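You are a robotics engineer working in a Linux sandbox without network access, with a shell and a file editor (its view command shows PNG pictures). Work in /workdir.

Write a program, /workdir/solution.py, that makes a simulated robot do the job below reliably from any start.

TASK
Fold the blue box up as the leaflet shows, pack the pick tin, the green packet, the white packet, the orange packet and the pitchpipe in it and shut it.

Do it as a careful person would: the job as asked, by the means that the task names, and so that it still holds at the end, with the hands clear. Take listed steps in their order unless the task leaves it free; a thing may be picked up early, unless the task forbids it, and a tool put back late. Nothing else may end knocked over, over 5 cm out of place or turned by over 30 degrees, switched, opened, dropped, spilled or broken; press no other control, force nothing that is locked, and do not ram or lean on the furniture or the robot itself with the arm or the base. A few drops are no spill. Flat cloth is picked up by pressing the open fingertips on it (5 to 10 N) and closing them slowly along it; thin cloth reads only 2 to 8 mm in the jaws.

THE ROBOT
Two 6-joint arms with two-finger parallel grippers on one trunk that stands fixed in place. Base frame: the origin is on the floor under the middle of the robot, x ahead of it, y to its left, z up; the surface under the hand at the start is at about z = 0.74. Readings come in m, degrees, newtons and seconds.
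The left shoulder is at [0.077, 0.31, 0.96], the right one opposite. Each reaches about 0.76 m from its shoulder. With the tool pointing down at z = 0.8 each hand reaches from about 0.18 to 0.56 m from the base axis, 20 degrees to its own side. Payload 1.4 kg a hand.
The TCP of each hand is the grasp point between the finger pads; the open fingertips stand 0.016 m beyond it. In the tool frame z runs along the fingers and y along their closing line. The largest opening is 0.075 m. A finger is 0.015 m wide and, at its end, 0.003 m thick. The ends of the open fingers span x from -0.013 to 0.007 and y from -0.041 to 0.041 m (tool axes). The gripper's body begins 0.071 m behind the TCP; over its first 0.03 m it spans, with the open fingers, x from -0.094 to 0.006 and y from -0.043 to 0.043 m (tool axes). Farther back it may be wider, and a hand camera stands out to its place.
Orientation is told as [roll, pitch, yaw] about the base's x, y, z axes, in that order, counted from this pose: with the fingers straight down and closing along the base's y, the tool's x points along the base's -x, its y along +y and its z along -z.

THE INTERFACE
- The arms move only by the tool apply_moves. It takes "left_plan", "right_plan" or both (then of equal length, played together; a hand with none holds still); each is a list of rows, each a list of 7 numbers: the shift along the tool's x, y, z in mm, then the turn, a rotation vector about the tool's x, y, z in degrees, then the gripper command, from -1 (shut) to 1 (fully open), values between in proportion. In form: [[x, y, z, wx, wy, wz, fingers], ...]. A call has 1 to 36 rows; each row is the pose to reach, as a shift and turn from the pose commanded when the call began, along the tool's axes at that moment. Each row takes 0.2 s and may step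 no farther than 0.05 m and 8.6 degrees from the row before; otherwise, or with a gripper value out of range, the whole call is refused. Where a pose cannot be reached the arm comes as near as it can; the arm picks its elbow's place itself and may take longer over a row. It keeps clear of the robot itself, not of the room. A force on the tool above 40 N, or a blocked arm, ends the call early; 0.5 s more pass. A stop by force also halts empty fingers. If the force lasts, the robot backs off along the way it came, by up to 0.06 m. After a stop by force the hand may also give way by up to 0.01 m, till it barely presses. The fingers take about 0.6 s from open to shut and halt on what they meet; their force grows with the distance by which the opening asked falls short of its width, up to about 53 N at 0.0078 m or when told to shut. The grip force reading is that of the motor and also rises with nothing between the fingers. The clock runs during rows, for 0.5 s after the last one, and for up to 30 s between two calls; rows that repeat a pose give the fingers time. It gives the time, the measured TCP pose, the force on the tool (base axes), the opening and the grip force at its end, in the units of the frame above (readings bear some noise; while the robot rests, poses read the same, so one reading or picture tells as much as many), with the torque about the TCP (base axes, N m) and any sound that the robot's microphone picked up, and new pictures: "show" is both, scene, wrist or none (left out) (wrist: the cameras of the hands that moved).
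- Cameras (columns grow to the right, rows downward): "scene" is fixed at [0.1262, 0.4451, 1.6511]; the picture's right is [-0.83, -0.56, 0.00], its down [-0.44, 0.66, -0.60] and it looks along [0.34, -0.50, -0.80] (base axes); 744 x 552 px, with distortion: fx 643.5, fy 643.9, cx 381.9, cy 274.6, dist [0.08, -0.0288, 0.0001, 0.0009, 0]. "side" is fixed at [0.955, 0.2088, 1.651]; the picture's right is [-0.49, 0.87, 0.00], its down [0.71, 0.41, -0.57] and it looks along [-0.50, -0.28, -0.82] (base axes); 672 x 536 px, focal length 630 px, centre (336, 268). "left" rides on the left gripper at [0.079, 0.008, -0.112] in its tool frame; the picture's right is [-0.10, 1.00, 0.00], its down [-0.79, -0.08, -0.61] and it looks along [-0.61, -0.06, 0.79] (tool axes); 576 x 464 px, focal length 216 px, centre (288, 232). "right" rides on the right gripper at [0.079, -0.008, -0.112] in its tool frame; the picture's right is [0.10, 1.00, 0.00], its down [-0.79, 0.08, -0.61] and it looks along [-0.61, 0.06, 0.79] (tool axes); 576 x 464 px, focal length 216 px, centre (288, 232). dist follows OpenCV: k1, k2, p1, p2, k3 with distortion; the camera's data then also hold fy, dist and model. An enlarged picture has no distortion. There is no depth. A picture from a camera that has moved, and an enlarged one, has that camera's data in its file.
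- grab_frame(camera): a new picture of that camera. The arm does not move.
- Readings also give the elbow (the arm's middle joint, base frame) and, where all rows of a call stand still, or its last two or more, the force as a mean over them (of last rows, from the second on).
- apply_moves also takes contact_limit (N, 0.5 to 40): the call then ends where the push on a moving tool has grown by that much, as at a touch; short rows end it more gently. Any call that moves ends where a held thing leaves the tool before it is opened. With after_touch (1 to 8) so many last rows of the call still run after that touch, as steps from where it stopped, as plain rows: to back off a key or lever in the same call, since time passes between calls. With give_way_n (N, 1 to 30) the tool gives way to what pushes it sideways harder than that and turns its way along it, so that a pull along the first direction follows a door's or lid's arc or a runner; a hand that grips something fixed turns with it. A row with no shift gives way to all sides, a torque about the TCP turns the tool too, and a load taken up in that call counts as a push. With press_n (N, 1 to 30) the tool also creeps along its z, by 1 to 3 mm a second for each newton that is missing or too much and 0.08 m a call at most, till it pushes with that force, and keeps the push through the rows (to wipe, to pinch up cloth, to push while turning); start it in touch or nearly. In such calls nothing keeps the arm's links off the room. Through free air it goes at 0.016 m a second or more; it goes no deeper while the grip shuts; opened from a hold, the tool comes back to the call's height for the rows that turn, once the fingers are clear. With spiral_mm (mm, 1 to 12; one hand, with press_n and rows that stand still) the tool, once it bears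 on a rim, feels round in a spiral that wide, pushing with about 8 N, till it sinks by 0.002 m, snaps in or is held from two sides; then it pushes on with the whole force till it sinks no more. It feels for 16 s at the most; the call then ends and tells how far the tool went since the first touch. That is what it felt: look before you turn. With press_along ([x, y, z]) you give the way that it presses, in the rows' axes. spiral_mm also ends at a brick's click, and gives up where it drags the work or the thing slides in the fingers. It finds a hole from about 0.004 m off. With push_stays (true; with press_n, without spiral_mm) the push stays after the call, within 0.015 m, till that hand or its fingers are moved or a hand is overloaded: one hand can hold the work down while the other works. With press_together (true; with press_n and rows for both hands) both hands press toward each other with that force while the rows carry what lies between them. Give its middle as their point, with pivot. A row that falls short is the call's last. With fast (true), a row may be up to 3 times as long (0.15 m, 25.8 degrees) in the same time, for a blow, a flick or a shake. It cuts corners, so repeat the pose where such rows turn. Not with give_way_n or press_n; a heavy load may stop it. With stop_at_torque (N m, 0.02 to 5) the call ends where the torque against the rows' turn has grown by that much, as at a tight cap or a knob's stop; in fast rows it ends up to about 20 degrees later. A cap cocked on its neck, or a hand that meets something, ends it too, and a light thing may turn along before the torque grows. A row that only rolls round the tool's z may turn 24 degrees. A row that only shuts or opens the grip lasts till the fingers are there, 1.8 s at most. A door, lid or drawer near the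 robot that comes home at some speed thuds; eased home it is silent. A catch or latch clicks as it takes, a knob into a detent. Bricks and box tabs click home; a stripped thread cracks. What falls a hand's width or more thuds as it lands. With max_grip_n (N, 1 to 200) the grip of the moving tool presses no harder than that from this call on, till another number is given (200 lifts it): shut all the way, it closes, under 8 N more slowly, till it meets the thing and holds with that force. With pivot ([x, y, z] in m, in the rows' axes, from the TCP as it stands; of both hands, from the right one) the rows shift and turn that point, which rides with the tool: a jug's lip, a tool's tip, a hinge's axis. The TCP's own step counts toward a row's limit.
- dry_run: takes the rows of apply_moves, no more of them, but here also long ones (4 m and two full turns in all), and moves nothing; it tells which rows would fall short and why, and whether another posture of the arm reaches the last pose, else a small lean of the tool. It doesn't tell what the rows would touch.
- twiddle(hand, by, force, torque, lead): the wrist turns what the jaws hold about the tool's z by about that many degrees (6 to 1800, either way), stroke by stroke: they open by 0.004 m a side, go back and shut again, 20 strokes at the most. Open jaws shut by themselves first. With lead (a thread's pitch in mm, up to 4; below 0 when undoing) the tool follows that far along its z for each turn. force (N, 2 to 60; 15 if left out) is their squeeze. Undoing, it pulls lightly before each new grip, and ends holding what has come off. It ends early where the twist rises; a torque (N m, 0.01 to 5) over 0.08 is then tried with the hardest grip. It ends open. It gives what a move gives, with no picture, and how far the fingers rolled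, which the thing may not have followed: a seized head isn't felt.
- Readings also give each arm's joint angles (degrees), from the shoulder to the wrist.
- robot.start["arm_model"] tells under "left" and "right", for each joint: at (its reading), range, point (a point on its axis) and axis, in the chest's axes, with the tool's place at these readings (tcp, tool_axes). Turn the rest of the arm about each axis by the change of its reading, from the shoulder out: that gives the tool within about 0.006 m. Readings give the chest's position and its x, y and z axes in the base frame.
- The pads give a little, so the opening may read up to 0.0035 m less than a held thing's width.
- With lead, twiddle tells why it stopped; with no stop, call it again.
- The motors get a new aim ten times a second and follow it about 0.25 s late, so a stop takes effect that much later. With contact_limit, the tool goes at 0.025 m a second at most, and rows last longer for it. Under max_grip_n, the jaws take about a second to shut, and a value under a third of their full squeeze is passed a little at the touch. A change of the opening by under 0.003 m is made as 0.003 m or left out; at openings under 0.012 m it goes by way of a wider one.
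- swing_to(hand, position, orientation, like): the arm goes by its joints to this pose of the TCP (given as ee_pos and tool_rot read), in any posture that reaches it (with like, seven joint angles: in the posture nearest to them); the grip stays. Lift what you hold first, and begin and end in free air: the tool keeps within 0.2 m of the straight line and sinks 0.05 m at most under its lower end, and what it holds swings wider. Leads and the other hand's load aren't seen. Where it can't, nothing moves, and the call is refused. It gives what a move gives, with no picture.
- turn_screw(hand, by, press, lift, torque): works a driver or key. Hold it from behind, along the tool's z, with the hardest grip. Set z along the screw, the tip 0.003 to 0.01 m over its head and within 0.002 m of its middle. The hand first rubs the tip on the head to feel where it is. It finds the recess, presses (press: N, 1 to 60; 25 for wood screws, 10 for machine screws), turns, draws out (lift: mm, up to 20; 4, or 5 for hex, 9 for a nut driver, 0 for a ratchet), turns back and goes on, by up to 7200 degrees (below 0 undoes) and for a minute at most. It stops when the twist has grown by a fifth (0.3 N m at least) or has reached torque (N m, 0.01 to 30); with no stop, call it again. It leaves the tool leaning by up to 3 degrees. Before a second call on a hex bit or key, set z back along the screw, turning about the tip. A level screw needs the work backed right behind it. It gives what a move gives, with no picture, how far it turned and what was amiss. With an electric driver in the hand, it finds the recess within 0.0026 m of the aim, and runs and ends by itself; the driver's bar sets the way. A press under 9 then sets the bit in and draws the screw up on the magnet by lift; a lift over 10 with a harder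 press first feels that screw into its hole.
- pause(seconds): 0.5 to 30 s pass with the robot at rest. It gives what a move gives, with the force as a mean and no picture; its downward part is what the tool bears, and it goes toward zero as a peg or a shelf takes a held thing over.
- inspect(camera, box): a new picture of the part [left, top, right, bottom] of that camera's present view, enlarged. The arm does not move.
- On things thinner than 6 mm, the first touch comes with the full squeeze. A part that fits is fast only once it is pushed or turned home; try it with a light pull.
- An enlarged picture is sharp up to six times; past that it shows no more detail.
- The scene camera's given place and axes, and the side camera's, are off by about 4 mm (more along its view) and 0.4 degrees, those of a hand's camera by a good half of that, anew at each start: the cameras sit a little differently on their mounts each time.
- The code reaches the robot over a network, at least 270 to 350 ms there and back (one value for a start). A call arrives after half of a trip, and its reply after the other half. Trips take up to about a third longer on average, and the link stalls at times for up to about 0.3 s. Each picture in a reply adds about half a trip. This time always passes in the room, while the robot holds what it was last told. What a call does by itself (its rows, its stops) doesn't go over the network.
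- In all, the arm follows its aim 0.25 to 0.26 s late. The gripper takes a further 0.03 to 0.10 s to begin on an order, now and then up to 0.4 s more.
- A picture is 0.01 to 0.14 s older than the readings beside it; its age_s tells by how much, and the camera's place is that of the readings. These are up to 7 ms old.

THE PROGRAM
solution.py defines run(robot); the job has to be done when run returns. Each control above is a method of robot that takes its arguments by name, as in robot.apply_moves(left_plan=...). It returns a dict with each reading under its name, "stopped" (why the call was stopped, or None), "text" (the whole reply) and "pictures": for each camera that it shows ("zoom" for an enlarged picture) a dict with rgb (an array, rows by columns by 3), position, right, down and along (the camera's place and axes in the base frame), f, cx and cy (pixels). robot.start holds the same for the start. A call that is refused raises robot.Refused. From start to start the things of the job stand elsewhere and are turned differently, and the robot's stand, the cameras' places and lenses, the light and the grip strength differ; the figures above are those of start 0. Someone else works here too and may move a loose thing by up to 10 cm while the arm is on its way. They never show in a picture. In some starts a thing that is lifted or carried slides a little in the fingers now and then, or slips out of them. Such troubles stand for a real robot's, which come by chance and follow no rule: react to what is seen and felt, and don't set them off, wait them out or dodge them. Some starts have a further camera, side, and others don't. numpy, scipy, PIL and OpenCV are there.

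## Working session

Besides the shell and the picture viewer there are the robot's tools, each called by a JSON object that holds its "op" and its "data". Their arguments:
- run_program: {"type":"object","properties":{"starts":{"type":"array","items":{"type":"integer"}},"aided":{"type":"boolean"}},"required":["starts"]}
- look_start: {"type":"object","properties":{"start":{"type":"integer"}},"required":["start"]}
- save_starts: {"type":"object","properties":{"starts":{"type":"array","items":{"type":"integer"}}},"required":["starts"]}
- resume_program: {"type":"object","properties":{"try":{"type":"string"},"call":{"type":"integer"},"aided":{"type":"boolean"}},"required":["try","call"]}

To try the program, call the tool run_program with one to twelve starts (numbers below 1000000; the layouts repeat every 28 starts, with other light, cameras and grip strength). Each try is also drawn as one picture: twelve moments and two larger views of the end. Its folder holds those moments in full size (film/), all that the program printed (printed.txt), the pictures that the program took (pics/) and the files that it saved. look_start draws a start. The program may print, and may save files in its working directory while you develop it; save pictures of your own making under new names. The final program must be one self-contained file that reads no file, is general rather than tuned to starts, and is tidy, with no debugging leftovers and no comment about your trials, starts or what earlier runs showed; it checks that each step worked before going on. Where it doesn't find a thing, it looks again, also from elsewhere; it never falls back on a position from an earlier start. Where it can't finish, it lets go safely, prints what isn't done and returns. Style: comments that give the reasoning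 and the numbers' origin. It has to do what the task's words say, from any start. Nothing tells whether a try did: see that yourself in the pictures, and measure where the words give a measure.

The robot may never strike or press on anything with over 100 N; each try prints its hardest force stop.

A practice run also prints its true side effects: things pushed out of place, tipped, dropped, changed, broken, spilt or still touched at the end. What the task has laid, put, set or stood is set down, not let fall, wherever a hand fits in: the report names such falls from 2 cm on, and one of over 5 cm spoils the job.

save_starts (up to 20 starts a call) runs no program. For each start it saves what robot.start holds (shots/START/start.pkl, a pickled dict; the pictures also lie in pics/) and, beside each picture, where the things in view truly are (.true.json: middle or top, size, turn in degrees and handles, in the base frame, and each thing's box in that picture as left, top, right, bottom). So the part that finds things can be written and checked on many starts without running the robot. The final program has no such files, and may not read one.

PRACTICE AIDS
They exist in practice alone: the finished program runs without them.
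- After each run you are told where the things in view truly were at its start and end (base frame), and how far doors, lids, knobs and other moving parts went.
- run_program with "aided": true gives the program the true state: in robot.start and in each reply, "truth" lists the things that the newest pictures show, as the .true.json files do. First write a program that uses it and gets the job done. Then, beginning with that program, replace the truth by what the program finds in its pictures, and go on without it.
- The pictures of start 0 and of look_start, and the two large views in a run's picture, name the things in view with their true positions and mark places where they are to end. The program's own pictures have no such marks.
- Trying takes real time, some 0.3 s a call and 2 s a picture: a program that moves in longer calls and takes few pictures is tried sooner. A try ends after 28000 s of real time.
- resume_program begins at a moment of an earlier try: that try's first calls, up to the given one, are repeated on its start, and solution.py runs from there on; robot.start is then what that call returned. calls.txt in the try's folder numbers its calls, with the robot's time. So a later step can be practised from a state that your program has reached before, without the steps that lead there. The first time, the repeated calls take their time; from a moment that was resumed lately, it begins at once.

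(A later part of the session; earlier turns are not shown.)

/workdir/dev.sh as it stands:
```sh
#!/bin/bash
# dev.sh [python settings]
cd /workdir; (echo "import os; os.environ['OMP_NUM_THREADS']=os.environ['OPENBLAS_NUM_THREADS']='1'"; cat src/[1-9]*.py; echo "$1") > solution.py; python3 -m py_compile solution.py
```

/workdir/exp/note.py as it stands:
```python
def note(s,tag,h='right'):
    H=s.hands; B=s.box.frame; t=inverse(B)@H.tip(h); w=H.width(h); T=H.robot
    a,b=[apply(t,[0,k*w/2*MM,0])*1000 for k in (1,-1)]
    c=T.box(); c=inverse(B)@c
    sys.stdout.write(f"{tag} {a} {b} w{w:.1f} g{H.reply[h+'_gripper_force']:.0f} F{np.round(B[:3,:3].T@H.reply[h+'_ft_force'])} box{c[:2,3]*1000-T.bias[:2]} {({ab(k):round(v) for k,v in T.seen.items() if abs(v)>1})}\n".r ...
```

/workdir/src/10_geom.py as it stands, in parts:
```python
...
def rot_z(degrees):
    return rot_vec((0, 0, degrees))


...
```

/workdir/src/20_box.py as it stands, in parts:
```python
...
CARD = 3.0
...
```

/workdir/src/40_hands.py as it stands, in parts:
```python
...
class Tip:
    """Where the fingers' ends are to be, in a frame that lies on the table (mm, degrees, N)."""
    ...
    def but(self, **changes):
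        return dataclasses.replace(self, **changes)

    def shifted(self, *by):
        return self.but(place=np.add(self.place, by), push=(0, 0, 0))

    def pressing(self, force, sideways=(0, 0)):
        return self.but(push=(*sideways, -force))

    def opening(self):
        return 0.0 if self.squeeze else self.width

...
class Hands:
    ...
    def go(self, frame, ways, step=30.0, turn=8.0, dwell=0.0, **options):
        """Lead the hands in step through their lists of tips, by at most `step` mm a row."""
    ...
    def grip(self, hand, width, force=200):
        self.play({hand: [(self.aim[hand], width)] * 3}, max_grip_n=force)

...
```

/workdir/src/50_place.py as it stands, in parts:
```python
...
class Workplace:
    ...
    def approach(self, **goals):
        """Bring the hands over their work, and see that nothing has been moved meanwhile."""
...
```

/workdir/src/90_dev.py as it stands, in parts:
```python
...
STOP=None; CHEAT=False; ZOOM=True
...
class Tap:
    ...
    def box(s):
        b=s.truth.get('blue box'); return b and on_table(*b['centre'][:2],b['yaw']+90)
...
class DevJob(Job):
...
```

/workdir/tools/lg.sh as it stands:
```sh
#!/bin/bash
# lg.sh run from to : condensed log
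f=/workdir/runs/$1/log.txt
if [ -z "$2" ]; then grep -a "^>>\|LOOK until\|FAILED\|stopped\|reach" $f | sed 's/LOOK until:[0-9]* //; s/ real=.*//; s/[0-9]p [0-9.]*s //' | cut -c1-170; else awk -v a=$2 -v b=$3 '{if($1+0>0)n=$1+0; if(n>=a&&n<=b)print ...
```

{"op": "run_program", "data": {"starts": [0,2,4,7,9,10], "aided": true}}

```text
start 0: the program ran to its end; ended at 559 s after 343 calls; force stops 1, the hardest at 40 N; side effects: none; picture: runs/070_start0/film.png
truly, at the start (base frame, m): blue box middle [0.43, -0.06, 0.741], turned -85.0 degrees; pick tin middle [0.619, 0.153, 0.748], turned -83.0 degrees; blue box inside top [0.432, -0.06, 0.743], turned -85.0 degrees; green packet middle [0.54, 0.152, 0.749], turned 97.0 degrees; white packet middle [0.37, 0.199, 0.748], turned 78.0 degrees; orange packet middle [0.446, -0.323, 0.75], turned 163.0 degrees; pitchpipe middle [0.589, -0.294, 0.748], turned -115.0 degrees; hand brush middle [0.405, 0.385, 0.889], turned -88.0 degrees; blue box right front ear middle [0.344, -0.178, 0.741], turned to -0.0 degrees (shut 90.0, open 0.0); blue box wall top middle [0.309, -0.071, 0.741], turned to -0.0 degrees (shut 90.0, open 0.0); blue box inner wall middle [0.282, -0.074, 0.741], turned to 0.0 degrees (shut 90.0, open 0.0); blue box front wall middle [0.336, -0.069, 0.741], turned to -0.0 degrees (shut 90.0, open 0.0); blue box right side middle [0.441, -0.169, 0.741], turned to 0.0 degrees (shut 90.0, open 0.0); sponge middle [0.402, 0.675, 0.866]; blue box left front ear middle [0.323, 0.041, 0.741], turned to -0.0 degrees (shut 90.0, open 0.0); blue box left side middle [0.42, 0.05, 0.741], turned to 0.0 degrees (shut 90.0, open 0.0)
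truly, at the end (base frame, m): blue box middle [0.429, -0.089, 0.741], turned -87.0 degrees; pick tin middle [0.619, 0.153, 0.748], turned -83.0 degrees; blue box inside top [0.431, -0.089, 0.743], turned -87.0 degrees; green packet middle [0.54, 0.152, 0.749], turned 97.0 degrees; white packet middle [0.37, 0.199, 0.748], turned 78.0 degrees; orange packet middle [0.446, -0.323, 0.75], turned 163.0 degrees; pitchpipe middle [0.589, -0.294, 0.748], turned -115.0 degrees; blue box wall top middle [0.361, -0.092, 0.789], turned to 80.1 degrees (shut 90.0, open 0.0); blue box left side middle [0.425, -0.002, 0.765], turned to 89.3 degrees (shut 90.0, open 0.0); blue box inner wall middle [0.365, -0.092, 0.767], turned to 98.9 degrees (shut 90.0, open 0.0); blue box front wall middle [0.358, -0.092, 0.765], turned to 89.5 degrees (shut 90.0, open 0.0); blue box left back ear middle [0.495, -0.025, 0.765], turned to 89.9 degrees (shut 90.0, open 0.0); blue box left front ear middle [0.358, -0.035, 0.765], turned to 89.6 degrees (shut 90.0, open 0.0); blue box right side middle [0.434, -0.176, 0.765], turned to 88.7 degrees (shut 90.0, open 0.0); blue box right back ear middle [0.5, -0.146, 0.766], turned to 90.2 degrees (shut 90.0, open 0.0); blue box back wall middle [0.525, -0.084, 0.742], turned to 0.0 degrees (shut 90.0, open 0.0)
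truly, parts that move: blue box right front ear turns from 90 (shut) to 0 (open) degrees: -0 at the start, -8.1 to 154.2 on the way, 89.6 at the end; blue box wall top turns from 90 (shut) to 0 (open) degrees: -0 at the start, -0.1 to 84.4 on the way, 80.1 at the end; blue box inner wall turns from 90 (shut) to 0 (open) degrees: 0 at the start, -0.1 to 107.5 on the way, 98.9 at the end; blue box front wall turns from 90 (shut) to 0 (open) degrees: -0 at the start, -0.2 to 89.9 on the way, 89.5 at the end; blue box right side turns from 90 (shut) to 0 (open) degrees: 0 at the start, 0 to 138.4 on the way, 88.7 at the end; blue box left front ear turns from 90 (shut) to 0 (open) degrees: -0 at the start, -5.5 to 158.5 on the way, 89.6 at the end; blue box left side turns from 90 (shut) to 0 (open) degrees: 0 at the start, -0.1 to 137.2 on the way, 89.3 at the end; blue box left back ear turns from 90 (shut) to 0 (open) degrees: 0 at the start, -5.5 to 159.3 on the way, 89.9 at the end
NOT DONE build_front: could not lock the front wall

start 2: the program ran to its end; ended at 741 s after 454 calls; force stops 1, the hardest at 44 N; side effects: none; picture: runs/070_start2/film.png
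truly, at the start (base frame, m): blue box middle [0.457, -0.178, 0.741], turned -120.0 degrees; pick tin middle [0.551, -0.007, 0.748], turned -179.0 degrees; blue box inside top [0.458, -0.179, 0.743], turned -120.0 degrees; green packet middle [0.338, 0.058, 0.749], turned 90.0 degrees; white packet middle [0.659, 0.038, 0.748], turned -165.0 degrees; orange packet middle [0.352, -0.345, 0.75], turned -32.0 degrees; pitchpipe middle [0.517, -0.411, 0.748], turned 57.0 degrees; blue box right front ear middle [0.317, -0.224, 0.741], turned to -0.0 degrees (shut 90.0, open 0.0); blue box right side middle [0.401, -0.273, 0.741], turned to 0.0 degrees (shut 90.0, open 0.0); blue box front wall middle [0.375, -0.13, 0.741], turned to -0.0 degrees (shut 90.0, open 0.0); blue box wall top middle [0.352, -0.116, 0.741], turned to -0.0 degrees (shut 90.0, open 0.0); blue box right back ear middle [0.483, -0.321, 0.741], turned to 0.0 degrees (shut 90.0, open 0.0); blue box inner wall middle [0.329, -0.103, 0.741], turned to 0.0 degrees (shut 90.0, open 0.0); blue box left front ear middle [0.429, -0.034, 0.741], turned to -0.0 degrees (shut 90.0, open 0.0); blue box back wall middle [0.539, -0.227, 0.741], turned to -0.0 degrees (shut 90.0, open 0.0); hand brush middle [0.455, 0.335, 0.889], turned -88.0 degrees
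truly, at the end (base frame, m): blue box middle [0.436, -0.113, 0.741], turned -93.0 degrees; pick tin middle [0.511, 0.119, 0.748], turned 180.0 degrees; blue box inside top [0.438, -0.113, 0.743], turned -93.0 degrees; green packet middle [0.359, 0.092, 0.749], turned 90.0 degrees; white packet middle [0.655, 0.117, 0.748], turned -163.0 degrees; orange packet middle [0.352, -0.345, 0.75], turned -32.0 degrees; pitchpipe middle [0.517, -0.411, 0.748], turned 57.0 degrees; blue box inner wall middle [0.339, -0.107, 0.799], turned to 61.6 degrees (shut 90.0, open 0.0); blue box left side middle [0.441, -0.022, 0.765], turned to 79.2 degrees (shut 90.0, open 0.0); blue box right front ear middle [0.357, -0.179, 0.775], turned to 76.8 degrees (shut 90.0, open 0.0); blue box wall top middle [0.328, -0.106, 0.776], turned to 16.5 degrees (shut 90.0, open 0.0); blue box left back ear middle [0.508, -0.052, 0.769], turned to 88.8 degrees (shut 90.0, open 0.0); blue box left front ear middle [0.371, -0.047, 0.77], turned to 88.9 degrees (shut 90.0, open 0.0); blue box front wall middle [0.347, -0.108, 0.758], turned to 42.7 degrees (shut 90.0, open 0.0); blue box right side middle [0.43, -0.209, 0.763], turned to 65.0 degrees (shut 90.0, open 0.0); blue box right back ear middle [0.499, -0.189, 0.774], turned to 91.8 degrees (shut 90.0, open 0.0)
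truly, parts that move: blue box right front ear turns from 90 (shut) to 0 (open) degrees: -0 at the start, -5.8 to 154.6 on the way, 76.8 at the end; blue box right side turns from 90 (shut) to 0 (open) degrees: 0 at the start, 0 to 137.3 on the way, 65 at the end; blue box front wall turns from 90 (shut) to 0 (open) degrees: -0 at the start, -0.3 to 89.1 on the way, 42.7 at the end; blue box wall top turns from 90 (shut) to 0 (open) degrees: -0 at the start, -0 to 34.4 on the way, 16.5 at the end; blue box right back ear turns from 90 (shut) to 0 (open) degrees: 0 at the start, -5.7 to 163.7 on the way, 91.8 at the end; blue box inner wall turns from 90 (shut) to 0 (open) degrees: 0 at the start, 0 to 111.2 on the way, 61.6 at the end; blue box left front ear turns from 90 (shut) to 0 (open) degrees: -0 at the start, -7.1 to 159.8 on the way, 88.9 at the end; blue box back wall turns from 90 (shut) to 0 (open) degrees: -0 at the start, -0.5 to 1.3 on the way, 0.1 at the end
NOT DONE build_front: could not lock the front wall

start 4: the program ran to its end; ended at 1717 s after 1162 calls; force stops 1, the hardest at 40 N; side effects: none; picture: runs/070_start4/film.png
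truly, at the start (base frame, m): blue box middle [0.386, -0.065, 0.741], turned -100.0 degrees; pick tin middle [0.33, 0.201, 0.748], turned -133.0 degrees; blue box inside top [0.388, -0.065, 0.743], turned -100.0 degrees; green packet middle [0.545, 0.166, 0.749], turned 96.0 degrees; white packet middle [0.426, 0.125, 0.748], turned -156.0 degrees; orange packet middle [0.357, -0.264, 0.75], turned 94.0 degrees; pitchpipe middle [0.432, -0.356, 0.748], turned 138.0 degrees; hand brush middle [0.405, 0.385, 0.889], turned -88.0 degrees; blue box right side middle [0.368, -0.173, 0.741], turned to 0.0 degrees (shut 90.0, open 0.0); blue box right front ear middle [0.272, -0.157, 0.741], turned to -0.0 degrees (shut 90.0, open 0.0); blue box right back ear middle [0.461, -0.189, 0.741], turned to 0.0 degrees (shut 90.0, open 0.0); blue box front wall middle [0.292, -0.049, 0.741], turned to -0.0 degrees (shut 90.0, open 0.0); blue box wall top middle [0.266, -0.044, 0.741], turned to -0.0 degrees (shut 90.0, open 0.0); blue box back wall middle [0.48, -0.081, 0.741], turned to -0.0 degrees (shut 90.0, open 0.0); blue box inner wall middle [0.24, -0.04, 0.741], turned to -0.0 degrees (shut 90.0, open 0.0); blue box right lid wing middle [0.555, -0.195, 0.741], turned to 0.0 degrees (shut 90.0, open 0.0)
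truly, at the end (base frame, m): blue box middle [0.351, -0.079, 0.741], turned -98.0 degrees; pick tin middle [0.395, -0.046, 0.751], turned -98.0 degrees; blue box inside top [0.353, -0.079, 0.743], turned -98.0 degrees; green packet middle [0.336, -0.026, 0.752], turned 172.0 degrees; white packet middle [0.331, -0.073, 0.751], turned 172.0 degrees; orange packet middle [0.322, -0.126, 0.753], turned 171.0 degrees; pitchpipe middle [0.378, -0.124, 0.751], turned 131.0 degrees; blue box right back ear middle [0.411, -0.148, 0.766], turned to 90.1 degrees (shut 90.0, open 0.0); blue box wall top middle [0.283, -0.07, 0.789], turned to 80.5 degrees (shut 90.0, open 0.0); blue box left back ear middle [0.428, -0.028, 0.766], turned to 87.8 degrees (shut 90.0, open 0.0); blue box right side middle [0.34, -0.165, 0.765], turned to 88.6 degrees (shut 90.0, open 0.0); blue box back wall middle [0.445, -0.092, 0.747], turned to 13.0 degrees (shut 90.0, open 0.0); blue box inner wall middle [0.287, -0.071, 0.766], turned to 98.5 degrees (shut 90.0, open 0.0); blue box left side middle [0.363, 0.007, 0.765], turned to 88.7 degrees (shut 90.0, open 0.0); blue box front wall middle [0.28, -0.07, 0.765], turned to 89.5 degrees (shut 90.0, open 0.0); blue box lid middle [0.532, -0.103, 0.766], turned to -0.7 degrees (shut 90.0, open 0.0)
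truly, parts that move: blue box right side turns from 90 (shut) to 0 (open) degrees: 0 at the start, -0.1 to 136.6 on the way, 88.6 at the end; blue box right front ear turns from 90 (shut) to 0 (open) degrees: -0 at the start, -4.4 to 154.9 on the way, 89.6 at the end; blue box right back ear turns from 90 (shut) to 0 (open) degrees: 0 at the start, -4.4 to 161.5 on the way, 90.1 at the end; blue box front wall turns from 90 (shut) to 0 (open) degrees: -0 at the start, -0.5 to 90 on the way, 89.5 at the end; blue box wall top turns from 90 (shut) to 0 (open) degrees: -0 at the start, -1 to 89.6 on the way, 80.5 at the end; blue box back wall turns from 90 (shut) to 0 (open) degrees: -0 at the start, -0.4 to 89.2 on the way, 13 at the end; blue box inner wall turns from 90 (shut) to 0 (open) degrees: -0 at the start, -0.1 to 108.7 on the way, 98.5 at the end; blue box right lid wing turns from 90 (shut) to 0 (open) degrees: 0 at the start, 0 to 160.8 on the way, 92.9 at the end
NOT DONE shut: could not shut the lid

start 7: the program ran to its end; ended at 808 s after 523 calls; force stops 2, the hardest at 41 N; side effects: spares box left side is still touched; picture: runs/070_start7/film.png
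truly, at the start (base frame, m): blue box middle [0.404, -0.213, 0.741], turned -75.0 degrees; pick tin middle [0.314, -0.007, 0.748], turned -144.0 degrees; blue box inside top [0.406, -0.213, 0.743], turned -75.0 degrees; green packet middle [0.399, -0.02, 0.749], turned -178.0 degrees; white packet middle [0.511, 0.042, 0.748], turned -38.0 degrees; orange packet middle [0.371, -0.473, 0.75], turned -128.0 degrees; pitchpipe middle [0.546, -0.388, 0.748], turned -28.0 degrees; hand brush middle [0.405, 0.285, 0.889], turned -88.0 degrees; blue box right front ear middle [0.339, -0.345, 0.741], turned to -0.0 degrees (shut 90.0, open 0.0); blue box inner wall middle [0.261, -0.252, 0.741], turned to -0.0 degrees (shut 90.0, open 0.0); blue box wall top middle [0.286, -0.245, 0.741], turned to -0.0 degrees (shut 90.0, open 0.0); blue box front wall middle [0.312, -0.238, 0.741], turned to -0.0 degrees (shut 90.0, open 0.0); sponge middle [0.402, 0.575, 0.866]; blue box right side middle [0.433, -0.32, 0.741], turned to 0.0 degrees (shut 90.0, open 0.0); sanding block middle [0.485, 0.575, 0.865], turned -84.0 degrees; maple blank middle [0.574, 0.47, 0.862], turned -90.0 degrees
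truly, at the end (base frame, m): blue box middle [0.433, -0.138, 0.742], turned -89.0 degrees; pick tin middle [0.312, 0.073, 0.748], turned -145.0 degrees; blue box inside top [0.434, -0.138, 0.743], turned -89.0 degrees; green packet middle [0.56, 0.097, 0.749], turned -179.0 degrees; white packet middle [0.647, 0.056, 0.748], turned -22.0 degrees; orange packet middle [0.371, -0.473, 0.75], turned -128.0 degrees; pitchpipe middle [0.546, -0.388, 0.748], turned -28.0 degrees; blue box left side middle [0.431, -0.047, 0.765], turned to 77.4 degrees (shut 90.0, open 0.0); blue box left front ear middle [0.363, -0.076, 0.771], turned to 88.5 degrees (shut 90.0, open 0.0); blue box inner wall middle [0.332, -0.14, 0.798], turned to 61.6 degrees (shut 90.0, open 0.0); blue box left back ear middle [0.501, -0.071, 0.77], turned to 86.8 degrees (shut 90.0, open 0.0); blue box wall top middle [0.323, -0.14, 0.775], turned to 14.9 degrees (shut 90.0, open 0.0); blue box right front ear middle [0.355, -0.21, 0.774], turned to 69.7 degrees (shut 90.0, open 0.0); blue box front wall middle [0.343, -0.139, 0.757], turned to 40.3 degrees (shut 90.0, open 0.0); blue box right side middle [0.434, -0.234, 0.763], turned to 67.0 degrees (shut 90.0, open 0.0); blue box back wall middle [0.528, -0.137, 0.742], turned to 0.0 degrees (shut 90.0, open 0.0)
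truly, parts that move: blue box right front ear turns from 90 (shut) to 0 (open) degrees: -0 at the start, -4.3 to 153.6 on the way, 69.7 at the end; blue box inner wall turns from 90 (shut) to 0 (open) degrees: -0 at the start, -0.2 to 119.6 on the way, 61.6 at the end; blue box wall top turns from 90 (shut) to 0 (open) degrees: -0 at the start, -0 to 35.7 on the way, 14.9 at the end; blue box front wall turns from 90 (shut) to 0 (open) degrees: -0 at the start, -0.2 to 89.7 on the way, 40.3 at the end; blue box right side turns from 90 (shut) to 0 (open) degrees: 0 at the start, 0 to 136.6 on the way, 67 at the end; blue box left side turns from 90 (shut) to 0 (open) degrees: 0 at the start, -0.1 to 138.1 on the way, 77.4 at the end; blue box left front ear turns from 90 (shut) to 0 (open) degrees: -0 at the start, -7.5 to 155.8 on the way, 88.5 at the end; blue box left back ear turns from 90 (shut) to 0 (open) degrees: 0 at the start, -7.5 to 160.2 on the way, 86.8 at the end
NOT DONE build_front: could not lock the front wall

start 9: the program ran to its end; ended at 1076 s after 776 calls; force stops 0; side effects: none; picture: runs/070_start9/film.png
truly, at the start (base frame, m): blue box middle [0.388, -0.119, 0.741], turned -107.0 degrees; pick tin middle [0.601, 0.138, 0.748], turned 115.0 degrees; blue box inside top [0.39, -0.119, 0.743], turned -107.0 degrees; green packet middle [0.31, 0.117, 0.749], turned 75.0 degrees; white packet middle [0.408, 0.072, 0.748], turned 3.0 degrees; orange packet middle [0.278, -0.396, 0.75], turned 168.0 degrees; pitchpipe middle [0.369, -0.325, 0.748], turned 62.0 degrees; hand brush middle [0.355, 0.335, 0.889], turned -88.0 degrees; blue box right side middle [0.355, -0.224, 0.741], turned to 0.0 degrees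 (shut 90.0, open 0.0); blue box right front ear middle [0.262, -0.195, 0.741], turned to -0.0 degrees (shut 90.0, open 0.0); blue box right back ear middle [0.446, -0.252, 0.741], turned to 0.0 degrees (shut 90.0, open 0.0); sponge middle [0.352, 0.625, 0.866]; blue box front wall middle [0.297, -0.09, 0.741], turned to -0.0 degrees (shut 90.0, open 0.0); blue box wall top middle [0.271, -0.082, 0.741], turned to -0.0 degrees (shut 90.0, open 0.0); blue box inner wall middle [0.246, -0.074, 0.741], turned to 0.0 degrees (shut 90.0, open 0.0); blue box back wall middle [0.479, -0.147, 0.741], turned to -0.0 degrees (shut 90.0, open 0.0)
truly, at the end (base frame, m): blue box middle [0.442, -0.104, 0.742], turned -89.0 degrees; pick tin middle [0.601, 0.138, 0.748], turned 115.0 degrees; blue box inside top [0.444, -0.104, 0.743], turned -89.0 degrees; green packet middle [0.31, 0.117, 0.749], turned 75.0 degrees; white packet middle [0.43, 0.161, 0.748], turned 5.0 degrees; orange packet middle [0.278, -0.396, 0.75], turned 168.0 degrees; pitchpipe middle [0.369, -0.325, 0.748], turned 62.0 degrees; blue box right front ear middle [0.375, -0.168, 0.771], turned to 89.8 degrees (shut 90.0, open 0.0); blue box inner wall middle [0.294, -0.107, 0.744], turned to 6.2 degrees (shut 90.0, open 0.0); blue box wall top middle [0.32, -0.106, 0.742], turned to -0.1 degrees (shut 90.0, open 0.0); blue box front wall middle [0.347, -0.106, 0.742], turned to -0.1 degrees (shut 90.0, open 0.0); blue box left front ear middle [0.373, -0.043, 0.77], turned to 90.2 degrees (shut 90.0, open 0.0); blue box right side middle [0.444, -0.195, 0.765], turned to 78.1 degrees (shut 90.0, open 0.0); hand brush middle [0.355, 0.335, 0.889], turned -88.0 degrees; blue box left side middle [0.441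, -0.013, 0.765], turned to 79.0 degrees (shut 90.0, open 0.0); blue box right back ear middle [0.512, -0.168, 0.77], turned to 88.3 degrees (shut 90.0, open 0.0)
truly, parts that move: blue box right side turns from 90 (shut) to 0 (open) degrees: 0 at the start, -0.1 to 136.5 on the way, 78.1 at the end; blue box right front ear turns from 90 (shut) to 0 (open) degrees: -0 at the start, -4 to 157.7 on the way, 89.8 at the end; blue box right back ear turns from 90 (shut) to 0 (open) degrees: 0 at the start, -4 to 159 on the way, 88.3 at the end; blue box front wall turns from 90 (shut) to 0 (open) degrees: -0 at the start, -0.2 to 0.6 on the way, -0.1 at the end; blue box wall top turns from 90 (shut) to 0 (open) degrees: -0 at the start, -0.8 to 1.4 on the way, -0.1 at the end; blue box inner wall turns from 90 (shut) to 0 (open) degrees: 0 at the start, -0.1 to 6.2 on the way, 6.2 at the end; blue box back wall turns from 90 (shut) to 0 (open) degrees: -0 at the start, -0.1 to 0.6 on the way, 0 at the end; blue box left front ear turns from 90 (shut) to 0 (open) degrees: -0 at the start, -6.1 to 159.1 on the way, 90.2 at the end
NOT DONE build_front: could not lock the front wall

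start 10: the program ran to its end; ended at 629 s after 370 calls; force stops 0; side effects: none; picture: runs/070_start10/film.png
truly, at the start (base frame, m): blue box middle [0.426, -0.097, 0.741], turned -89.0 degrees; pick tin middle [0.482, 0.156, 0.748], turned 23.0 degrees; blue box inside top [0.428, -0.097, 0.743], turned -89.0 degrees; green packet middle [0.315, 0.168, 0.749], turned -18.0 degrees; white packet middle [0.358, 0.085, 0.748], turned 4.0 degrees; orange packet middle [0.334, -0.267, 0.75], turned -6.0 degrees; pitchpipe middle [0.527, -0.336, 0.748], turned 12.0 degrees; blue box right front ear middle [0.331, -0.209, 0.741], turned to -0.0 degrees (shut 90.0, open 0.0); blue box right side middle [0.428, -0.207, 0.741], turned to 0.0 degrees (shut 90.0, open 0.0); blue box front wall middle [0.331, -0.098, 0.741], turned to -0.0 degrees (shut 90.0, open 0.0); blue box wall top middle [0.304, -0.099, 0.741], turned to -0.0 degrees (shut 90.0, open 0.0); blue box inner wall middle [0.277, -0.1, 0.741], turned to 0.0 degrees (shut 90.0, open 0.0); blue box left front ear middle [0.326, 0.011, 0.741], turned to -0.0 degrees (shut 90.0, open 0.0); blue box right back ear middle [0.523, -0.205, 0.741], turned to 0.0 degrees (shut 90.0, open 0.0); blue box left side middle [0.424, 0.014, 0.741], turned to 0.0 degrees (shut 90.0, open 0.0); blue box back wall middle [0.521, -0.095, 0.741], turned to -0.0 degrees (shut 90.0, open 0.0)
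truly, at the end (base frame, m): blue box middle [0.435, -0.093, 0.741], turned -86.0 degrees; pick tin middle [0.482, 0.156, 0.748], turned 23.0 degrees; blue box inside top [0.437, -0.093, 0.743], turned -86.0 degrees; green packet middle [0.315, 0.168, 0.749], turned -18.0 degrees; white packet middle [0.358, 0.085, 0.748], turned 4.0 degrees; orange packet middle [0.334, -0.267, 0.75], turned -6.0 degrees; pitchpipe middle [0.527, -0.336, 0.748], turned 12.0 degrees; blue box inner wall middle [0.34, -0.099, 0.797], turned to 57.8 degrees (shut 90.0, open 0.0); blue box left side middle [0.429, -0.002, 0.765], turned to 78.7 degrees (shut 90.0, open 0.0); blue box wall top middle [0.327, -0.1, 0.776], turned to 29.0 degrees (shut 90.0, open 0.0); blue box right front ear middle [0.364, -0.17, 0.775], turned to 74.8 degrees (shut 90.0, open 0.0); blue box front wall middle [0.346, -0.099, 0.757], turned to 41.2 degrees (shut 90.0, open 0.0); blue box left back ear middle [0.498, -0.024, 0.77], turned to 91.2 degrees (shut 90.0, open 0.0); blue box left front ear middle [0.362, -0.035, 0.77], turned to 88.9 degrees (shut 90.0, open 0.0); blue box right side middle [0.441, -0.19, 0.763], turned to 63.6 degrees (shut 90.0, open 0.0); blue box right back ear middle [0.508, -0.162, 0.774], turned to 88.1 degrees (shut 90.0, open 0.0)
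truly, parts that move: blue box right front ear turns from 90 (shut) to 0 (open) degrees: -0 at the start, -7.8 to 154.9 on the way, 74.8 at the end; blue box right side turns from 90 (shut) to 0 (open) degrees: 0 at the start, 0 to 138.3 on the way, 63.6 at the end; blue box front wall turns from 90 (shut) to 0 (open) degrees: -0 at the start, -0.3 to 90.6 on the way, 41.2 at the end; blue box wall top turns from 90 (shut) to 0 (open) degrees: -0 at the start, -1.3 to 58.1 on the way, 29 at the end; blue box inner wall turns from 90 (shut) to 0 (open) degrees: 0 at the start, -0.2 to 124 on the way, 57.8 at the end; blue box left front ear turns from 90 (shut) to 0 (open) degrees: -0 at the start, -8.3 to 157.2 on the way, 88.9 at the end; blue box right back ear turns from 90 (shut) to 0 (open) degrees: 0 at the start, -7.8 to 156.8 on the way, 88.1 at the end; blue box left side turns from 90 (shut) to 0 (open) degrees: 0 at the start, 0 to 138.5 on the way, 78.7 at the end
NOT DONE build_front: could not lock the front wall
```

```bash
cd /workdir; for s in 0 2 7 9 10; do echo == $s; tools/lg.sh 070_start$s | sed -n '/END turn_ears/,$p' | head -9 | cut -c1-150; done; echo; tools/lg.sh 070_start4 | cut -c1-130 | head -70
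```

```text
== 0
>> END turn_ears call 222 t=352
234 665/645 e(-1,-1)0.3 inner:5(7)
>> Could not lock the front wall (something has been moved); looking again.
246 912/852 e(-1,-1)0.2
247 reach_for_box:1379 r(1,-91,74)w45F(-1,0,0) box(-1,-1,2)0/0 
250 LOOK reach_for_box:1380 790/749 e(-1,-1)0.3
286 708/602 e(-0,0)0.4 front:88(89) inner:95(100) ls:86(88) rs:88(89)
304 721/611 e(-0,-0)0.1
322 717/599 e(-0,0)-0.4 lbe:97(90)
== 2
>> END turn_ears call 278 t=407
290 639/607 e(-2,-2)-0.9 inner:4(7)
>> Could not lock the front wall (something has been moved); looking again.
302 996/941 e(-3,-2)-1.0
303 reach_for_box:1379 r(2,-88,75)w44F(0,0,1) box(-3,-2,2)-1/0 
306 LOOK reach_for_box:1380 749/707 e(-3,-2)-1.0
322 roll_inner_wall:1681 l(5,84,6)w2F(-2,2,5) r(-58,-44,24)w29F(-1,1,2) box(-4,-3,1)-1/0 rfe:90 inner:111 top:34 front:89 rs:85 stopped in row 26 (rig
>> Could not lock the front wall (stopped in row 26 (right hand): the held thing left the tool; the commanded pose is now the measured one); looking a
339 1986/707 e(-5,2)-0.8 front:45(49) top:34(16) inner:44(62) ls:85(79) rs:80(79)
== 7
>> END turn_ears call 273 t=423
274 reach_for_box:1379 r(1,-89,75)w44F(-1,-1,3) box(0,-2,2)-0/0 
277 LOOK reach_for_box:1380 730/667 e(-0,-2)-0.5
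295 670/596 e(0,-2)-0.9 inner:0(0)
307 641/583 e(-0,-2)-0.2 inner:0(0)
319 623/561 e(-1,-1)-0.0 inner:-0(0)
331 593/543 e(-0,-2)-0.2 inner:0(0)
343 590/539 e(-0,-2)-0.1 inner:0(0)
>> Could not lock the front wall (could not prise up the inner wall); looking again.
== 9
>> END turn_ears call 389 t=546
390 reach_for_box:1379 r(0,-89,76)w45F(0,0,2) box(-1,-0,2)1/0 
393 LOOK reach_for_box:1380 656/641 e(-2,-0)0.9
411 583/556 e(-1,0)-0.0 inner:0(0)
423 588/563 e(-1,1)0.0 inner:-0(0)
435 588/565 e(-1,1)-0.0 inner:0(0)
447 589/554 e(-1,1)0.0 inner:0(0)
459 584/558 e(-1,0)0.0 inner:0(0)
>> Could not lock the front wall (could not prise up the inner wall); looking again.
== 10
>> END turn_ears call 170 t=268
171 reach_for_box:1379 r(-1,-89,74)w45F(0,-1,2) box(-0,-0,2)0/0 
174 LOOK reach_for_box:1380 793/755 e(-0,-0)0.2
192 728/675 e(-0,2)0.6 inner:0(0)
200 prise:1517 r(-151,-49,18)w48F(0,0,2) box(-1,1,2)1/0 inner:5 ls:75 stopped in row 10 (right hand): the held thing left the tool; the commanded pose
>> Could not prise up the inner wall (stopped in row 10 (right hand): the held thing left the tool; the commanded pose is now the measured one); looki
206 702/645 e(0,2)0.3 inner:3(5)
218 725/674 e(-0,2)0.4 inner:5(8)
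231 roll_inner_wall:1686 l(6,83,5)w2F(-1,0,4) r(-66,-45,6)w16F(0,0,0) box(1,2,1)1/0 top:47 stopped in row 3 (right hand): the held thing left the tool

27 reach_for_box:1379 l(23,56,61)w0F(-4,2,0) r(44,-66,61)w0F(2,2,0) box(1,0,1)-0/0 
31 LOOK reach_for_box:1380 905/886 e(1,0)-0.3
>> END survey call 34 t=50
35 reach_for_box:1379 l(-95,108,60)w0F(2,-2,-1) r(-96,-108,60)w0F(3,1,-2) box(-0,0,1)-0/0 
39 LOOK reach_for_box:1380 946/917 e(0,-1)-0.3
50 reach_for_box:1379 l(-96,109,62)w0F(0,1,2) r(-96,-110,59)w0F(2,1,-1) box(0,-0,2)0/0 
54 LOOK reach_for_box:1380 1020/998 e(1,-0)0.0
68 1092/1070 e(0,-0)0.3
>> END lay_out call 68 t=83
80 624/617 e(-0,-1)-0.3 ls:1(0)
92 625/619 e(-0,-1)-0.1 ls:1(0)
104 621/614 e(-1,-1)0.2 ls:2(2)
116 625/618 e(0,-1)-0.3 ls:2(2)
128 617/612 e(-1,-2)-0.1 ls:5(5)
>> Could not fold the left side (could not prise up the left side); looking again.
134 644/639 e(-1,-2)-0.1
146 616/610 e(-0,-1)-0.0 ls:7(7)
158 620/611 e(-0,-1)0.1 ls:9(9)
172 885/837 e(-1,-0)-0.0 ls:78(79)
184 659/634 e(-0,-0)0.2 rs:-1(0)
196 662/643 e(-1,-0)-0.5 rs:-1(0)
208 655/633 e(-1,-0)0.0 rs:-1(0)
220 668/647 e(-1,-0)-0.3 rs:-1(0)
232 669/649 e(-1,-0)-0.0 rs:-1(0)
>> Could not fold the right side (could not prise up the right side); looking again.
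238 698/675 e(-1,-0)-0.0
272 reach_for_box:1379 l(-1,91,73)w44F(-4,4,1) box(-1,-0,2)-0/0 
275 LOOK reach_for_box:1380 714/670 e(-1,-0)0.0
293 682/654 e(-0,-0)-0.4 rs:-1(0)
305 681/659 e(-1,-0)0.0 rs:-0(0)
317 677/658 e(-0,-0)-0.4 rs:-0(0)
329 683/664 e(-0,-0)-0.1 rs:-0(0)
330 reach_for_box:1379 l(-1,90,77)w45F(0,-1,2) box(-0,-0,1)-0/0 
333 LOOK reach_for_box:1380 738/687 e(-0,-0)-0.1
351 702/680 e(-1,-0)0.3 rs:-0(0)
>> Could not fold the right side (could not prise up the right side); looking again.
357 742/718 e(-1,-0)0.3
369 705/686 e(-0,0)-0.4 rs:1(2)
381 689/666 e(-1,0)0.3 rs:13(14)
395 945/858 e(-1,-0)0.3 rs:77(78)
>> END raise_sides call 395 t=567
410 961/934 e(-1,-0)0.2 ls:75(74) lfe:90(90)
425 837/768 e(-1,-1)0.1 ls:71(71) lbe:89(89)
440 980/924 e(-1,0)0.3 rs:75(75) rfe:87(88)
455 906/832 e(-0,-0)-0.5 rs:72(72) rbe:92(92)
>> END turn_ears call 455 t=674
456 reach_for_box:1379 r(0,-89,74)w45F(-1,0,2) box(-0,-0,2)-1/0 
459 LOOK reach_for_box:1380 735/665 e(-0,-0)-0.6
477 662/587 e(-0,0)-0.3 inner:1(0)
489 664/588 e(-1,-0)-0.1 inner:1(0)
501 627/565 e(0,0)-0.0 inner:0(0)
508 prise:1516 r(-149,-49,1)w61F(-3,2,4) box(-7,-2,2)-1/0 stopped in row 3 (right hand): the force on the tool passed its limit at
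>> Could not prise up the inner wall (stopped in row 3 (right hand): the force on the tool passed its limit at 40 N (the readings 
514 705/635 e(-1,-0)0.2 inner:1(0)
515 reach_for_box:1379 r(0,-89,72)w43F(0,0,1) box(-1,-0,2)0/0 
518 LOOK reach_for_box:1380 731/659 e(-1,0)0.2
536 666/598 e(-0,-0)-0.3 inner:1(0)
>> Could not lock the front wall (could not prise up the inner wall); looking again.
542 695/620 e(-0,-0)-0.3
554 655/591 e(-0,-0)-0.1 inner:1(0)
566 627/582 e(-0,-0)-0.2 inner:1(0)
578 610/562 e(0,-0)0.1 inner:1(0)
579 reach_for_box:1379 r(1,-89,73)w43F(0,0,2) box(0,-0,2)0/0 
582 LOOK reach_for_box:1380 725/674 e(-0,-0)0.1
600 657/609 e(-0,0)0.2 inner:1(0)
612 645/601 e(-0,0)0.3 inner:1(0)
>> Could not lock the front wall (could not prise up the inner wall); looking again.
618 680/615 e(-1,0)0.2
630 614/574 e(-1,1)0.1 inner:1(0)
631 reach_for_box:1379 r(-1,-88,72)w44F(-1,0,2) box(-1,1,2)0/0 
```

```bash
cd /workdir; tools/lg.sh 070_start4 69 92 130 | grep -v LOOK;  tools/lg.sh 070_start4 173 184 130 | grep -v LOOK;  tools/lg.sh 070_start4 370 381 130 | grep -v LOOK; tools/lg.sh 070_start9 400 411 130| grep -v LOOK; tools/lg.sh 070_start7 284 295 130| grep -v LOOK
```

```text
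69 prise:1512 r(-0,103,70)w74F(7,5,-1) box(0,-0,2)0/0 
73 prise:1514 r(1,104,15)w74F(-3,-4,1) box(-0,-1,2)0/0 
74 prise:1515 r(-2,104,2)w74F(3,1,11) box(-0,-1,2)0/0 
75 prise:1516 r(-1,103,0)w62F(5,5,15) box(-0,1,1)-1/0 
76 prise:1517 r(-2,99,12)w47F(1,-5,22) box(-0,-1,1)-1/0 
77 prise:1519 r(-1,99,77)w72F(-2,-2,-1) box(-1,2,1)-1/0 
81 prise:1512 r(-1,104,71)w72F(-5,-4,0) box(-0,-1,1)-0/0 
85 prise:1514 r(-1,103,16)w72F(3,2,0) box(-0,-1,1)-0/0 
86 prise:1515 r(-2,104,1)w72F(6,2,10) box(-0,-1,1)-0/0 
87 prise:1516 r(-1,103,-0)w62F(0,1,13) box(-1,1,1)-0/0 
88 prise:1517 r(-2,100,12)w47F(2,-4,21) box(-0,-2,1)-0/0 
89 prise:1519 r(-2,97,78)w72F(2,2,-2) box(-0,-0,1)-0/0 
173 prise:1512 r(-1,-103,71)w74F(1,1,1) box(-1,-0,1)-0/0 
177 prise:1514 r(1,-105,14)w74F(-1,0,2) box(-1,-0,1)0/0 
178 prise:1515 r(-1,-108,1)w74F(-2,1,12) box(-1,-0,1)0/0 
179 prise:1516 r(-2,-106,0)w60F(0,-3,15) box(-2,-3,1)0/0 
180 prise:1517 r(-3,-103,14)w48F(1,3,17) box(-2,-3,1)0/0 
181 prise:1519 r(-0,-98,79)w72F(2,2,-2) box(-2,-7,1)1/0 
370 prise:1512 r(0,-106,70)w72F(5,1,0) box(-0,0,1)-0/0 
374 prise:1514 r(0,-106,15)w72F(2,0,0) box(-1,-0,1)-0/0 
375 prise:1515 r(-2,-108,0)w72F(3,2,14) box(-1,-0,1)-0/0 
376 prise:1516 r(-3,-106,-0)w60F(0,-2,15) box(-1,-4,1)1/0 
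377 prise:1517 r(-3,-104,13)w47F(1,1,15) box(-1,-1,1)-0/0 rs:36 
378 prise:1519 r(1,-98,78)w72F(2,0,-2) box(-2,-2,1)1/0 rs:14 
400 prise:1512 r(-145,-47,71)w72F(1,1,2) box(-2,0,2)1/0 
404 prise:1514 r(-146,-46,13)w72F(3,1,-1) box(-1,0,2)1/0 
405 prise:1515 r(-147,-45,2)w71F(2,1,18) box(-1,0,2)1/0 
406 prise:1516 r(-147,-47,1)w61F(-4,1,18) box(-2,0,2)-0/0 
407 prise:1517 r(-147,-48,15)w47F(1,2,13) box(-1,0,2)-0/0 rfe:93 lfe:92 
408 prise:1519 r(-140,-46,80)w72F(3,1,0) box(-5,-2,2)-0/0 rfe:90 lfe:91 
284 prise:1512 r(-145,-48,71)w72F(0,0,2) box(0,-2,2)0/0 
288 prise:1514 r(-147,-46,12)w72F(-1,-1,2) box(-0,-2,2)-0/0 
289 prise:1515 r(-149,-47,1)w72F(2,1,19) box(-0,-2,2)-0/0 
290 prise:1516 r(-150,-48,1)w60F(-5,3,21) box(-2,-2,2)-1/0 
291 prise:1517 r(-146,-48,16)w47F(2,2,15) box(-0,-2,2)-1/0 rfe:92 lfe:92 
292 prise:1519 r(-140,-49,79)w72F(3,1,-1) box(-4,-4,2)-1/0 rfe:87 lfe:89 ls:70 
```

```bash
cd /workdir; cp exp/note.py exp/x4.py; cat >> exp/x4.py <<'E'
def exp(s):
    T=s.hands.robot
    for var,(panel,edge,out,yaw,lean) in zip(VARS,(('left side',(0,133.2),(0,1),0,(-5,0)),('right side',(0,-133.2),(0,-1),0,(-5,0)),('inner',(-173.7,-47),(-1,0),90,(0,0)))):
        out=np.array(out)
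        def tip(rock, width, beyond, z=CARD):
            place = edge + out * (beyond - width * math.cos(math.radians(rock)))
            return Tip((*place, z), lean - rock * out, yaw, width, -int(np.sign(rot_z(yaw)[:2, 1] @ out)))
        s.approach(right=tip(0,74,8,70)); s.go(right=[tip(-3.5,74,8,15)])
        s.go(step=8, right=[tip(-3.5, 74, 8, 5), tip(-3.5, 74, 8).pressing(9)])
        s.go(step=8, dwell=0.2, right=[tip(-3, 67, 1).pressing(13), tip(-3, 60, -3).pressing(14)]); note(s,var)
        if var=='steps':
            for rock,width in ((2, 57), (9, 54), (16, 54), (23, 51), (30, 48)):
                s.go(step=8,right=[tip(rock,width,-4).pressing(16)]); note(s,f'{rock}')
        if var=='force':
            for rs in ((-3,),(2,9),(16,23),(30,)):
                s.hands.go(s.box.frame,{'right':[tip(rock,59,-4).but(squeeze=True).pressing(18) for rock in rs]},step=8,max_grip_n=8); note(s,f'{rs}')
        s.hands.grip('right',72); s.go(right=[tip(30, 48, 0, 8).but(width=72), tip(15, 72, 0, 70)])
VARS=['steps','force','steps']
DevJob.exp=exp; DevJob.steps=lambda s:[s.exp]*20; STOP='exp'
E
./dev.sh "$(cat exp/x4.py)"
```

```text
(no output)
```

{"op": "resume_program", "data": {"try": "070_start4", "call": 68, "aided": true}}

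```text
start 4: the program ran to its end; ended at 151 s after 42 calls; force stops 0; side effects: none; picture: runs/071_start4/film.png
truly, at the start (base frame, m): blue box middle [0.386, -0.065, 0.741], turned -100.0 degrees; pick tin middle [0.33, 0.201, 0.748], turned -133.0 degrees; blue box inside top [0.388, -0.065, 0.743], turned -100.0 degrees; green packet middle [0.545, 0.166, 0.749], turned 96.0 degrees; white packet middle [0.426, 0.125, 0.748], turned -156.0 degrees; orange packet middle [0.357, -0.264, 0.75], turned 94.0 degrees; pitchpipe middle [0.432, -0.356, 0.748], turned 138.0 degrees; hand brush middle [0.405, 0.385, 0.889], turned -88.0 degrees; blue box right side middle [0.368, -0.173, 0.741], turned to 0.0 degrees (shut 90.0, open 0.0); blue box right front ear middle [0.272, -0.157, 0.741], turned to -0.0 degrees (shut 90.0, open 0.0); blue box right back ear middle [0.461, -0.189, 0.741], turned to 0.0 degrees (shut 90.0, open 0.0); blue box front wall middle [0.292, -0.049, 0.741], turned to -0.0 degrees (shut 90.0, open 0.0); blue box wall top middle [0.266, -0.044, 0.741], turned to -0.0 degrees (shut 90.0, open 0.0); blue box back wall middle [0.48, -0.081, 0.741], turned to -0.0 degrees (shut 90.0, open 0.0); blue box inner wall middle [0.24, -0.04, 0.741], turned to -0.0 degrees (shut 90.0, open 0.0); blue box right lid wing middle [0.555, -0.195, 0.741], turned to 0.0 degrees (shut 90.0, open 0.0)
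truly, at the end (base frame, m): blue box middle [0.411, -0.084, 0.742], turned -91.0 degrees; pick tin middle [0.33, 0.201, 0.748], turned -133.0 degrees; blue box inside top [0.413, -0.085, 0.743], turned -91.0 degrees; green packet middle [0.545, 0.166, 0.749], turned 96.0 degrees; white packet middle [0.426, 0.125, 0.748], turned -156.0 degrees; orange packet middle [0.357, -0.264, 0.75], turned 94.0 degrees; pitchpipe middle [0.432, -0.356, 0.748], turned 138.0 degrees; blue box wall top middle [0.289, -0.082, 0.742], turned to 0.7 degrees (shut 90.0, open 0.0); blue box inner wall middle [0.262, -0.082, 0.742], turned to -0.2 degrees (shut 90.0, open 0.0); blue box front wall middle [0.316, -0.083, 0.742], turned to -0.2 degrees (shut 90.0, open 0.0); blue box right front ear middle [0.312, -0.193, 0.744], turned to 0.2 degrees (shut 90.0, open 0.0); blue box right side middle [0.409, -0.195, 0.744], turned to 4.9 degrees (shut 90.0, open 0.0); blue box left front ear middle [0.316, 0.027, 0.742], turned to 0.1 degrees (shut 90.0, open 0.0); hand brush middle [0.405, 0.385, 0.889], turned -88.0 degrees; blue box left side middle [0.413, 0.026, 0.742], turned to 0.7 degrees (shut 90.0, open 0.0); blue box back wall middle [0.506, -0.086, 0.741], turned to 0.0 degrees (shut 90.0, open 0.0)
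truly, parts that move: blue box right side turns from 90 (shut) to 0 (open) degrees: 0 at the start, -0.1 to 14.8 on the way, 4.9 at the end; blue box right front ear turns from 90 (shut) to 0 (open) degrees: -0 at the start, -0 to 0.2 on the way, 0.2 at the end; blue box right back ear turns from 90 (shut) to 0 (open) degrees: 0 at the start, 0 to 0.1 on the way, 0.1 at the end; blue box front wall turns from 90 (shut) to 0 (open) degrees: -0 at the start, -0.2 to 0.2 on the way, -0.2 at the end; blue box wall top turns from 90 (shut) to 0 (open) degrees: -0 at the start, -0 to 11.1 on the way, 0.7 at the end; blue box back wall turns from 90 (shut) to 0 (open) degrees: -0 at the start, -0.1 to 0.1 on the way, 0 at the end; blue box inner wall turns from 90 (shut) to 0 (open) degrees: -0 at the start, -0.2 to 10.2 on the way, -0.2 at the end; blue box right lid wing turns from 90 (shut) to 0 (open) degrees: 0 at the start, 0 to 0 on the way, 0 at the end
steps [-0.3 134.6 -0.5] [-0.7 72.6 1.7] w62.0 g10 F[5. 4. 16.] box[-0.1 1.1] {}
2 [0.2 132.7  4.2] [-0.2 75.4 1.5] w57.3 g2 F[3. 4. 16.] box[-0.1 -0.9] {'ls': 6}
9 [0.1 128.2  9.8] [-0.2 75.5 1.4] w53.3 g0 F[3. 3. 17.] box[-0.1 0.1] {}
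16 [-1.1 127.6 15.9] [-1.2 76.3 1.3] w53.3 g0 F[2. 1. 17.] box[-0.1 0.1] {}
23 [-2. 123.7 19.8] [-2.2 77.5 1. ] w49.9 g0 F[2. -2. 21.] box[-0.1 0.1] {}
30 [-2.2 119.6 22.5] [-2.4 78.5 0.5] w46.5 g0 F[1. -6. 25.] box[-0.1 0.1] {}
force [-3.4 -76.5  1.3] [-3.2 -136.5  -0.6] w60.1 g0 F[2. -2. 16.] box[-0.6 -2.2] {}
(-3,) [-3.7 -79.8  0.8] [-3.6 -134.  -0.9] w54.2 g10 F[2. 0. 20.] box[-0.6 -3.2] {}
(2, 9) [-3.5 -78.9  1.6] [-3.4 -131.9  11.2] w53.9 g7 F[1. -2. 18.] box[-0.6 -3.2] {'rs': 15}
(16, 23) [-4. -83.1  2.9] [-4.3 -116.9  16.9] w36.6 g0 F[2. 0. 12.] box[-1.5 -5.2] {'rs': 5}
(30,) [-4.4 -93.2  5.2] [-4.6 -103.  10.5] w11.2 g0 F[1. 1. 4.] box[-2.4 -10.3] {'rs': 5}
steps [-174.6 -48.  -1. ] [-113.8 -47.8  1.4] w60.8 g4 F[-5. 2. 16.] box[-1.9 0.1] {'rs': 5}
2 [-174.2 -47.8  4.2] [-115.9 -47.8  1.6] w58.3 g9 F[-3. 3. 18.] box[-1.9 0.1] {'rs': 5, 'inner': 3, 'top': 4}
9 [-173.3 -48.2  11.1] [-118.2 -48.2  2.2] w55.8 g8 F[-2. 2. 14.] box[-1.9 0.1] {'rs': 5, 'inner': 7, 'top': 7}
16 [-171.6 -48.4  18.1] [-118.3 -48.4  2.7] w55.5 g6 F[-1. 2. 13.] box[-1.9 0.1] {'rs': 5, 'inner': 10, 'top': 11}
23 [-169.5 -48.9  22.7] [-122.3 -48.5  3. ] w51.2 g0 F[0. 1. 16.] box[0.1 0.1] {'rs': 5}
30 [-165.8 -49.  26.7] [-124.1 -48.1  3.5] w47.7 g0 F[3. 3. 17.] box[-0.9 0.1] {'rs': 5}
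done
```

```bash
cd /workdir; cp exp/note.py exp/x5.py; cat >> exp/x5.py <<'E'
def exp(s):
    T=s.hands.robot
    for (G,P,A),(panel,edge,out,yaw,lean) in zip(VARS,(('left side',(0,133.2),(0,1),0,(-5,0)),('right side',(0,-133.2),(0,-1),0,(-5,0)),('inner',(-173.7,-47),(-1,0),90,(0,0)))):
        out=np.array(out); f=int(np.sign(rot_z(yaw)[:2, 1] @ out))
        def outer(rock,beyond,z=0): return Tip((*(edge+out*beyond),z),lean-rock*out,yaw,74,f)
        def inner(rock,width=72): return Tip((*(edge-out*77),CARD),lean-rock*out,yaw,width,-f,squeeze=True)
        s.approach(right=outer(-7,8,70)); s.go(right=[outer(-7,8,12)])
        s.go(step=8,right=[outer(-7,8,2),outer(-7,8).pressing(3),outer(-7,-3).pressing(3,-2*out)]); note(s,f'{G} {P} {A}')
        s.go(step=8,right=[outer(-2.5,-3).pressing(P-4)]); note(s,'land')
        s.hands.go(s.box.frame,{'right':[inner(-2.5).pressing(P-2,-A*out)]},dwell=.4,max_grip_n=G); note(s,'grip')
        s.go(right=[inner(r,w).pressing(P,-A*out) for r,w in ((5,72),(12.5,71),(20,70),(27.5,68))]); note(s,'rock')
        s.go(dwell=1,right=[inner(27.5,68).pressing(P,-A*out)]); note(s,'dwell')
        s.hands.opening['right']=74
        s.hands.go(s.box.frame,{'right':[inner(27.5,74).but(squeeze=False).shifted(0,0,4)]},max_grip_n=200); s.go(right=[inner(15,74).but(squeeze=False).shifted(*(out*10),70)]); note(s,'up')
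VARS=[(11,20,5)]*3
DevJob.exp=exp; DevJob.steps=lambda s:[s.exp]*20; STOP='exp'
E
./dev.sh "$(cat exp/x5.py)"
```

```text
(no output)
```

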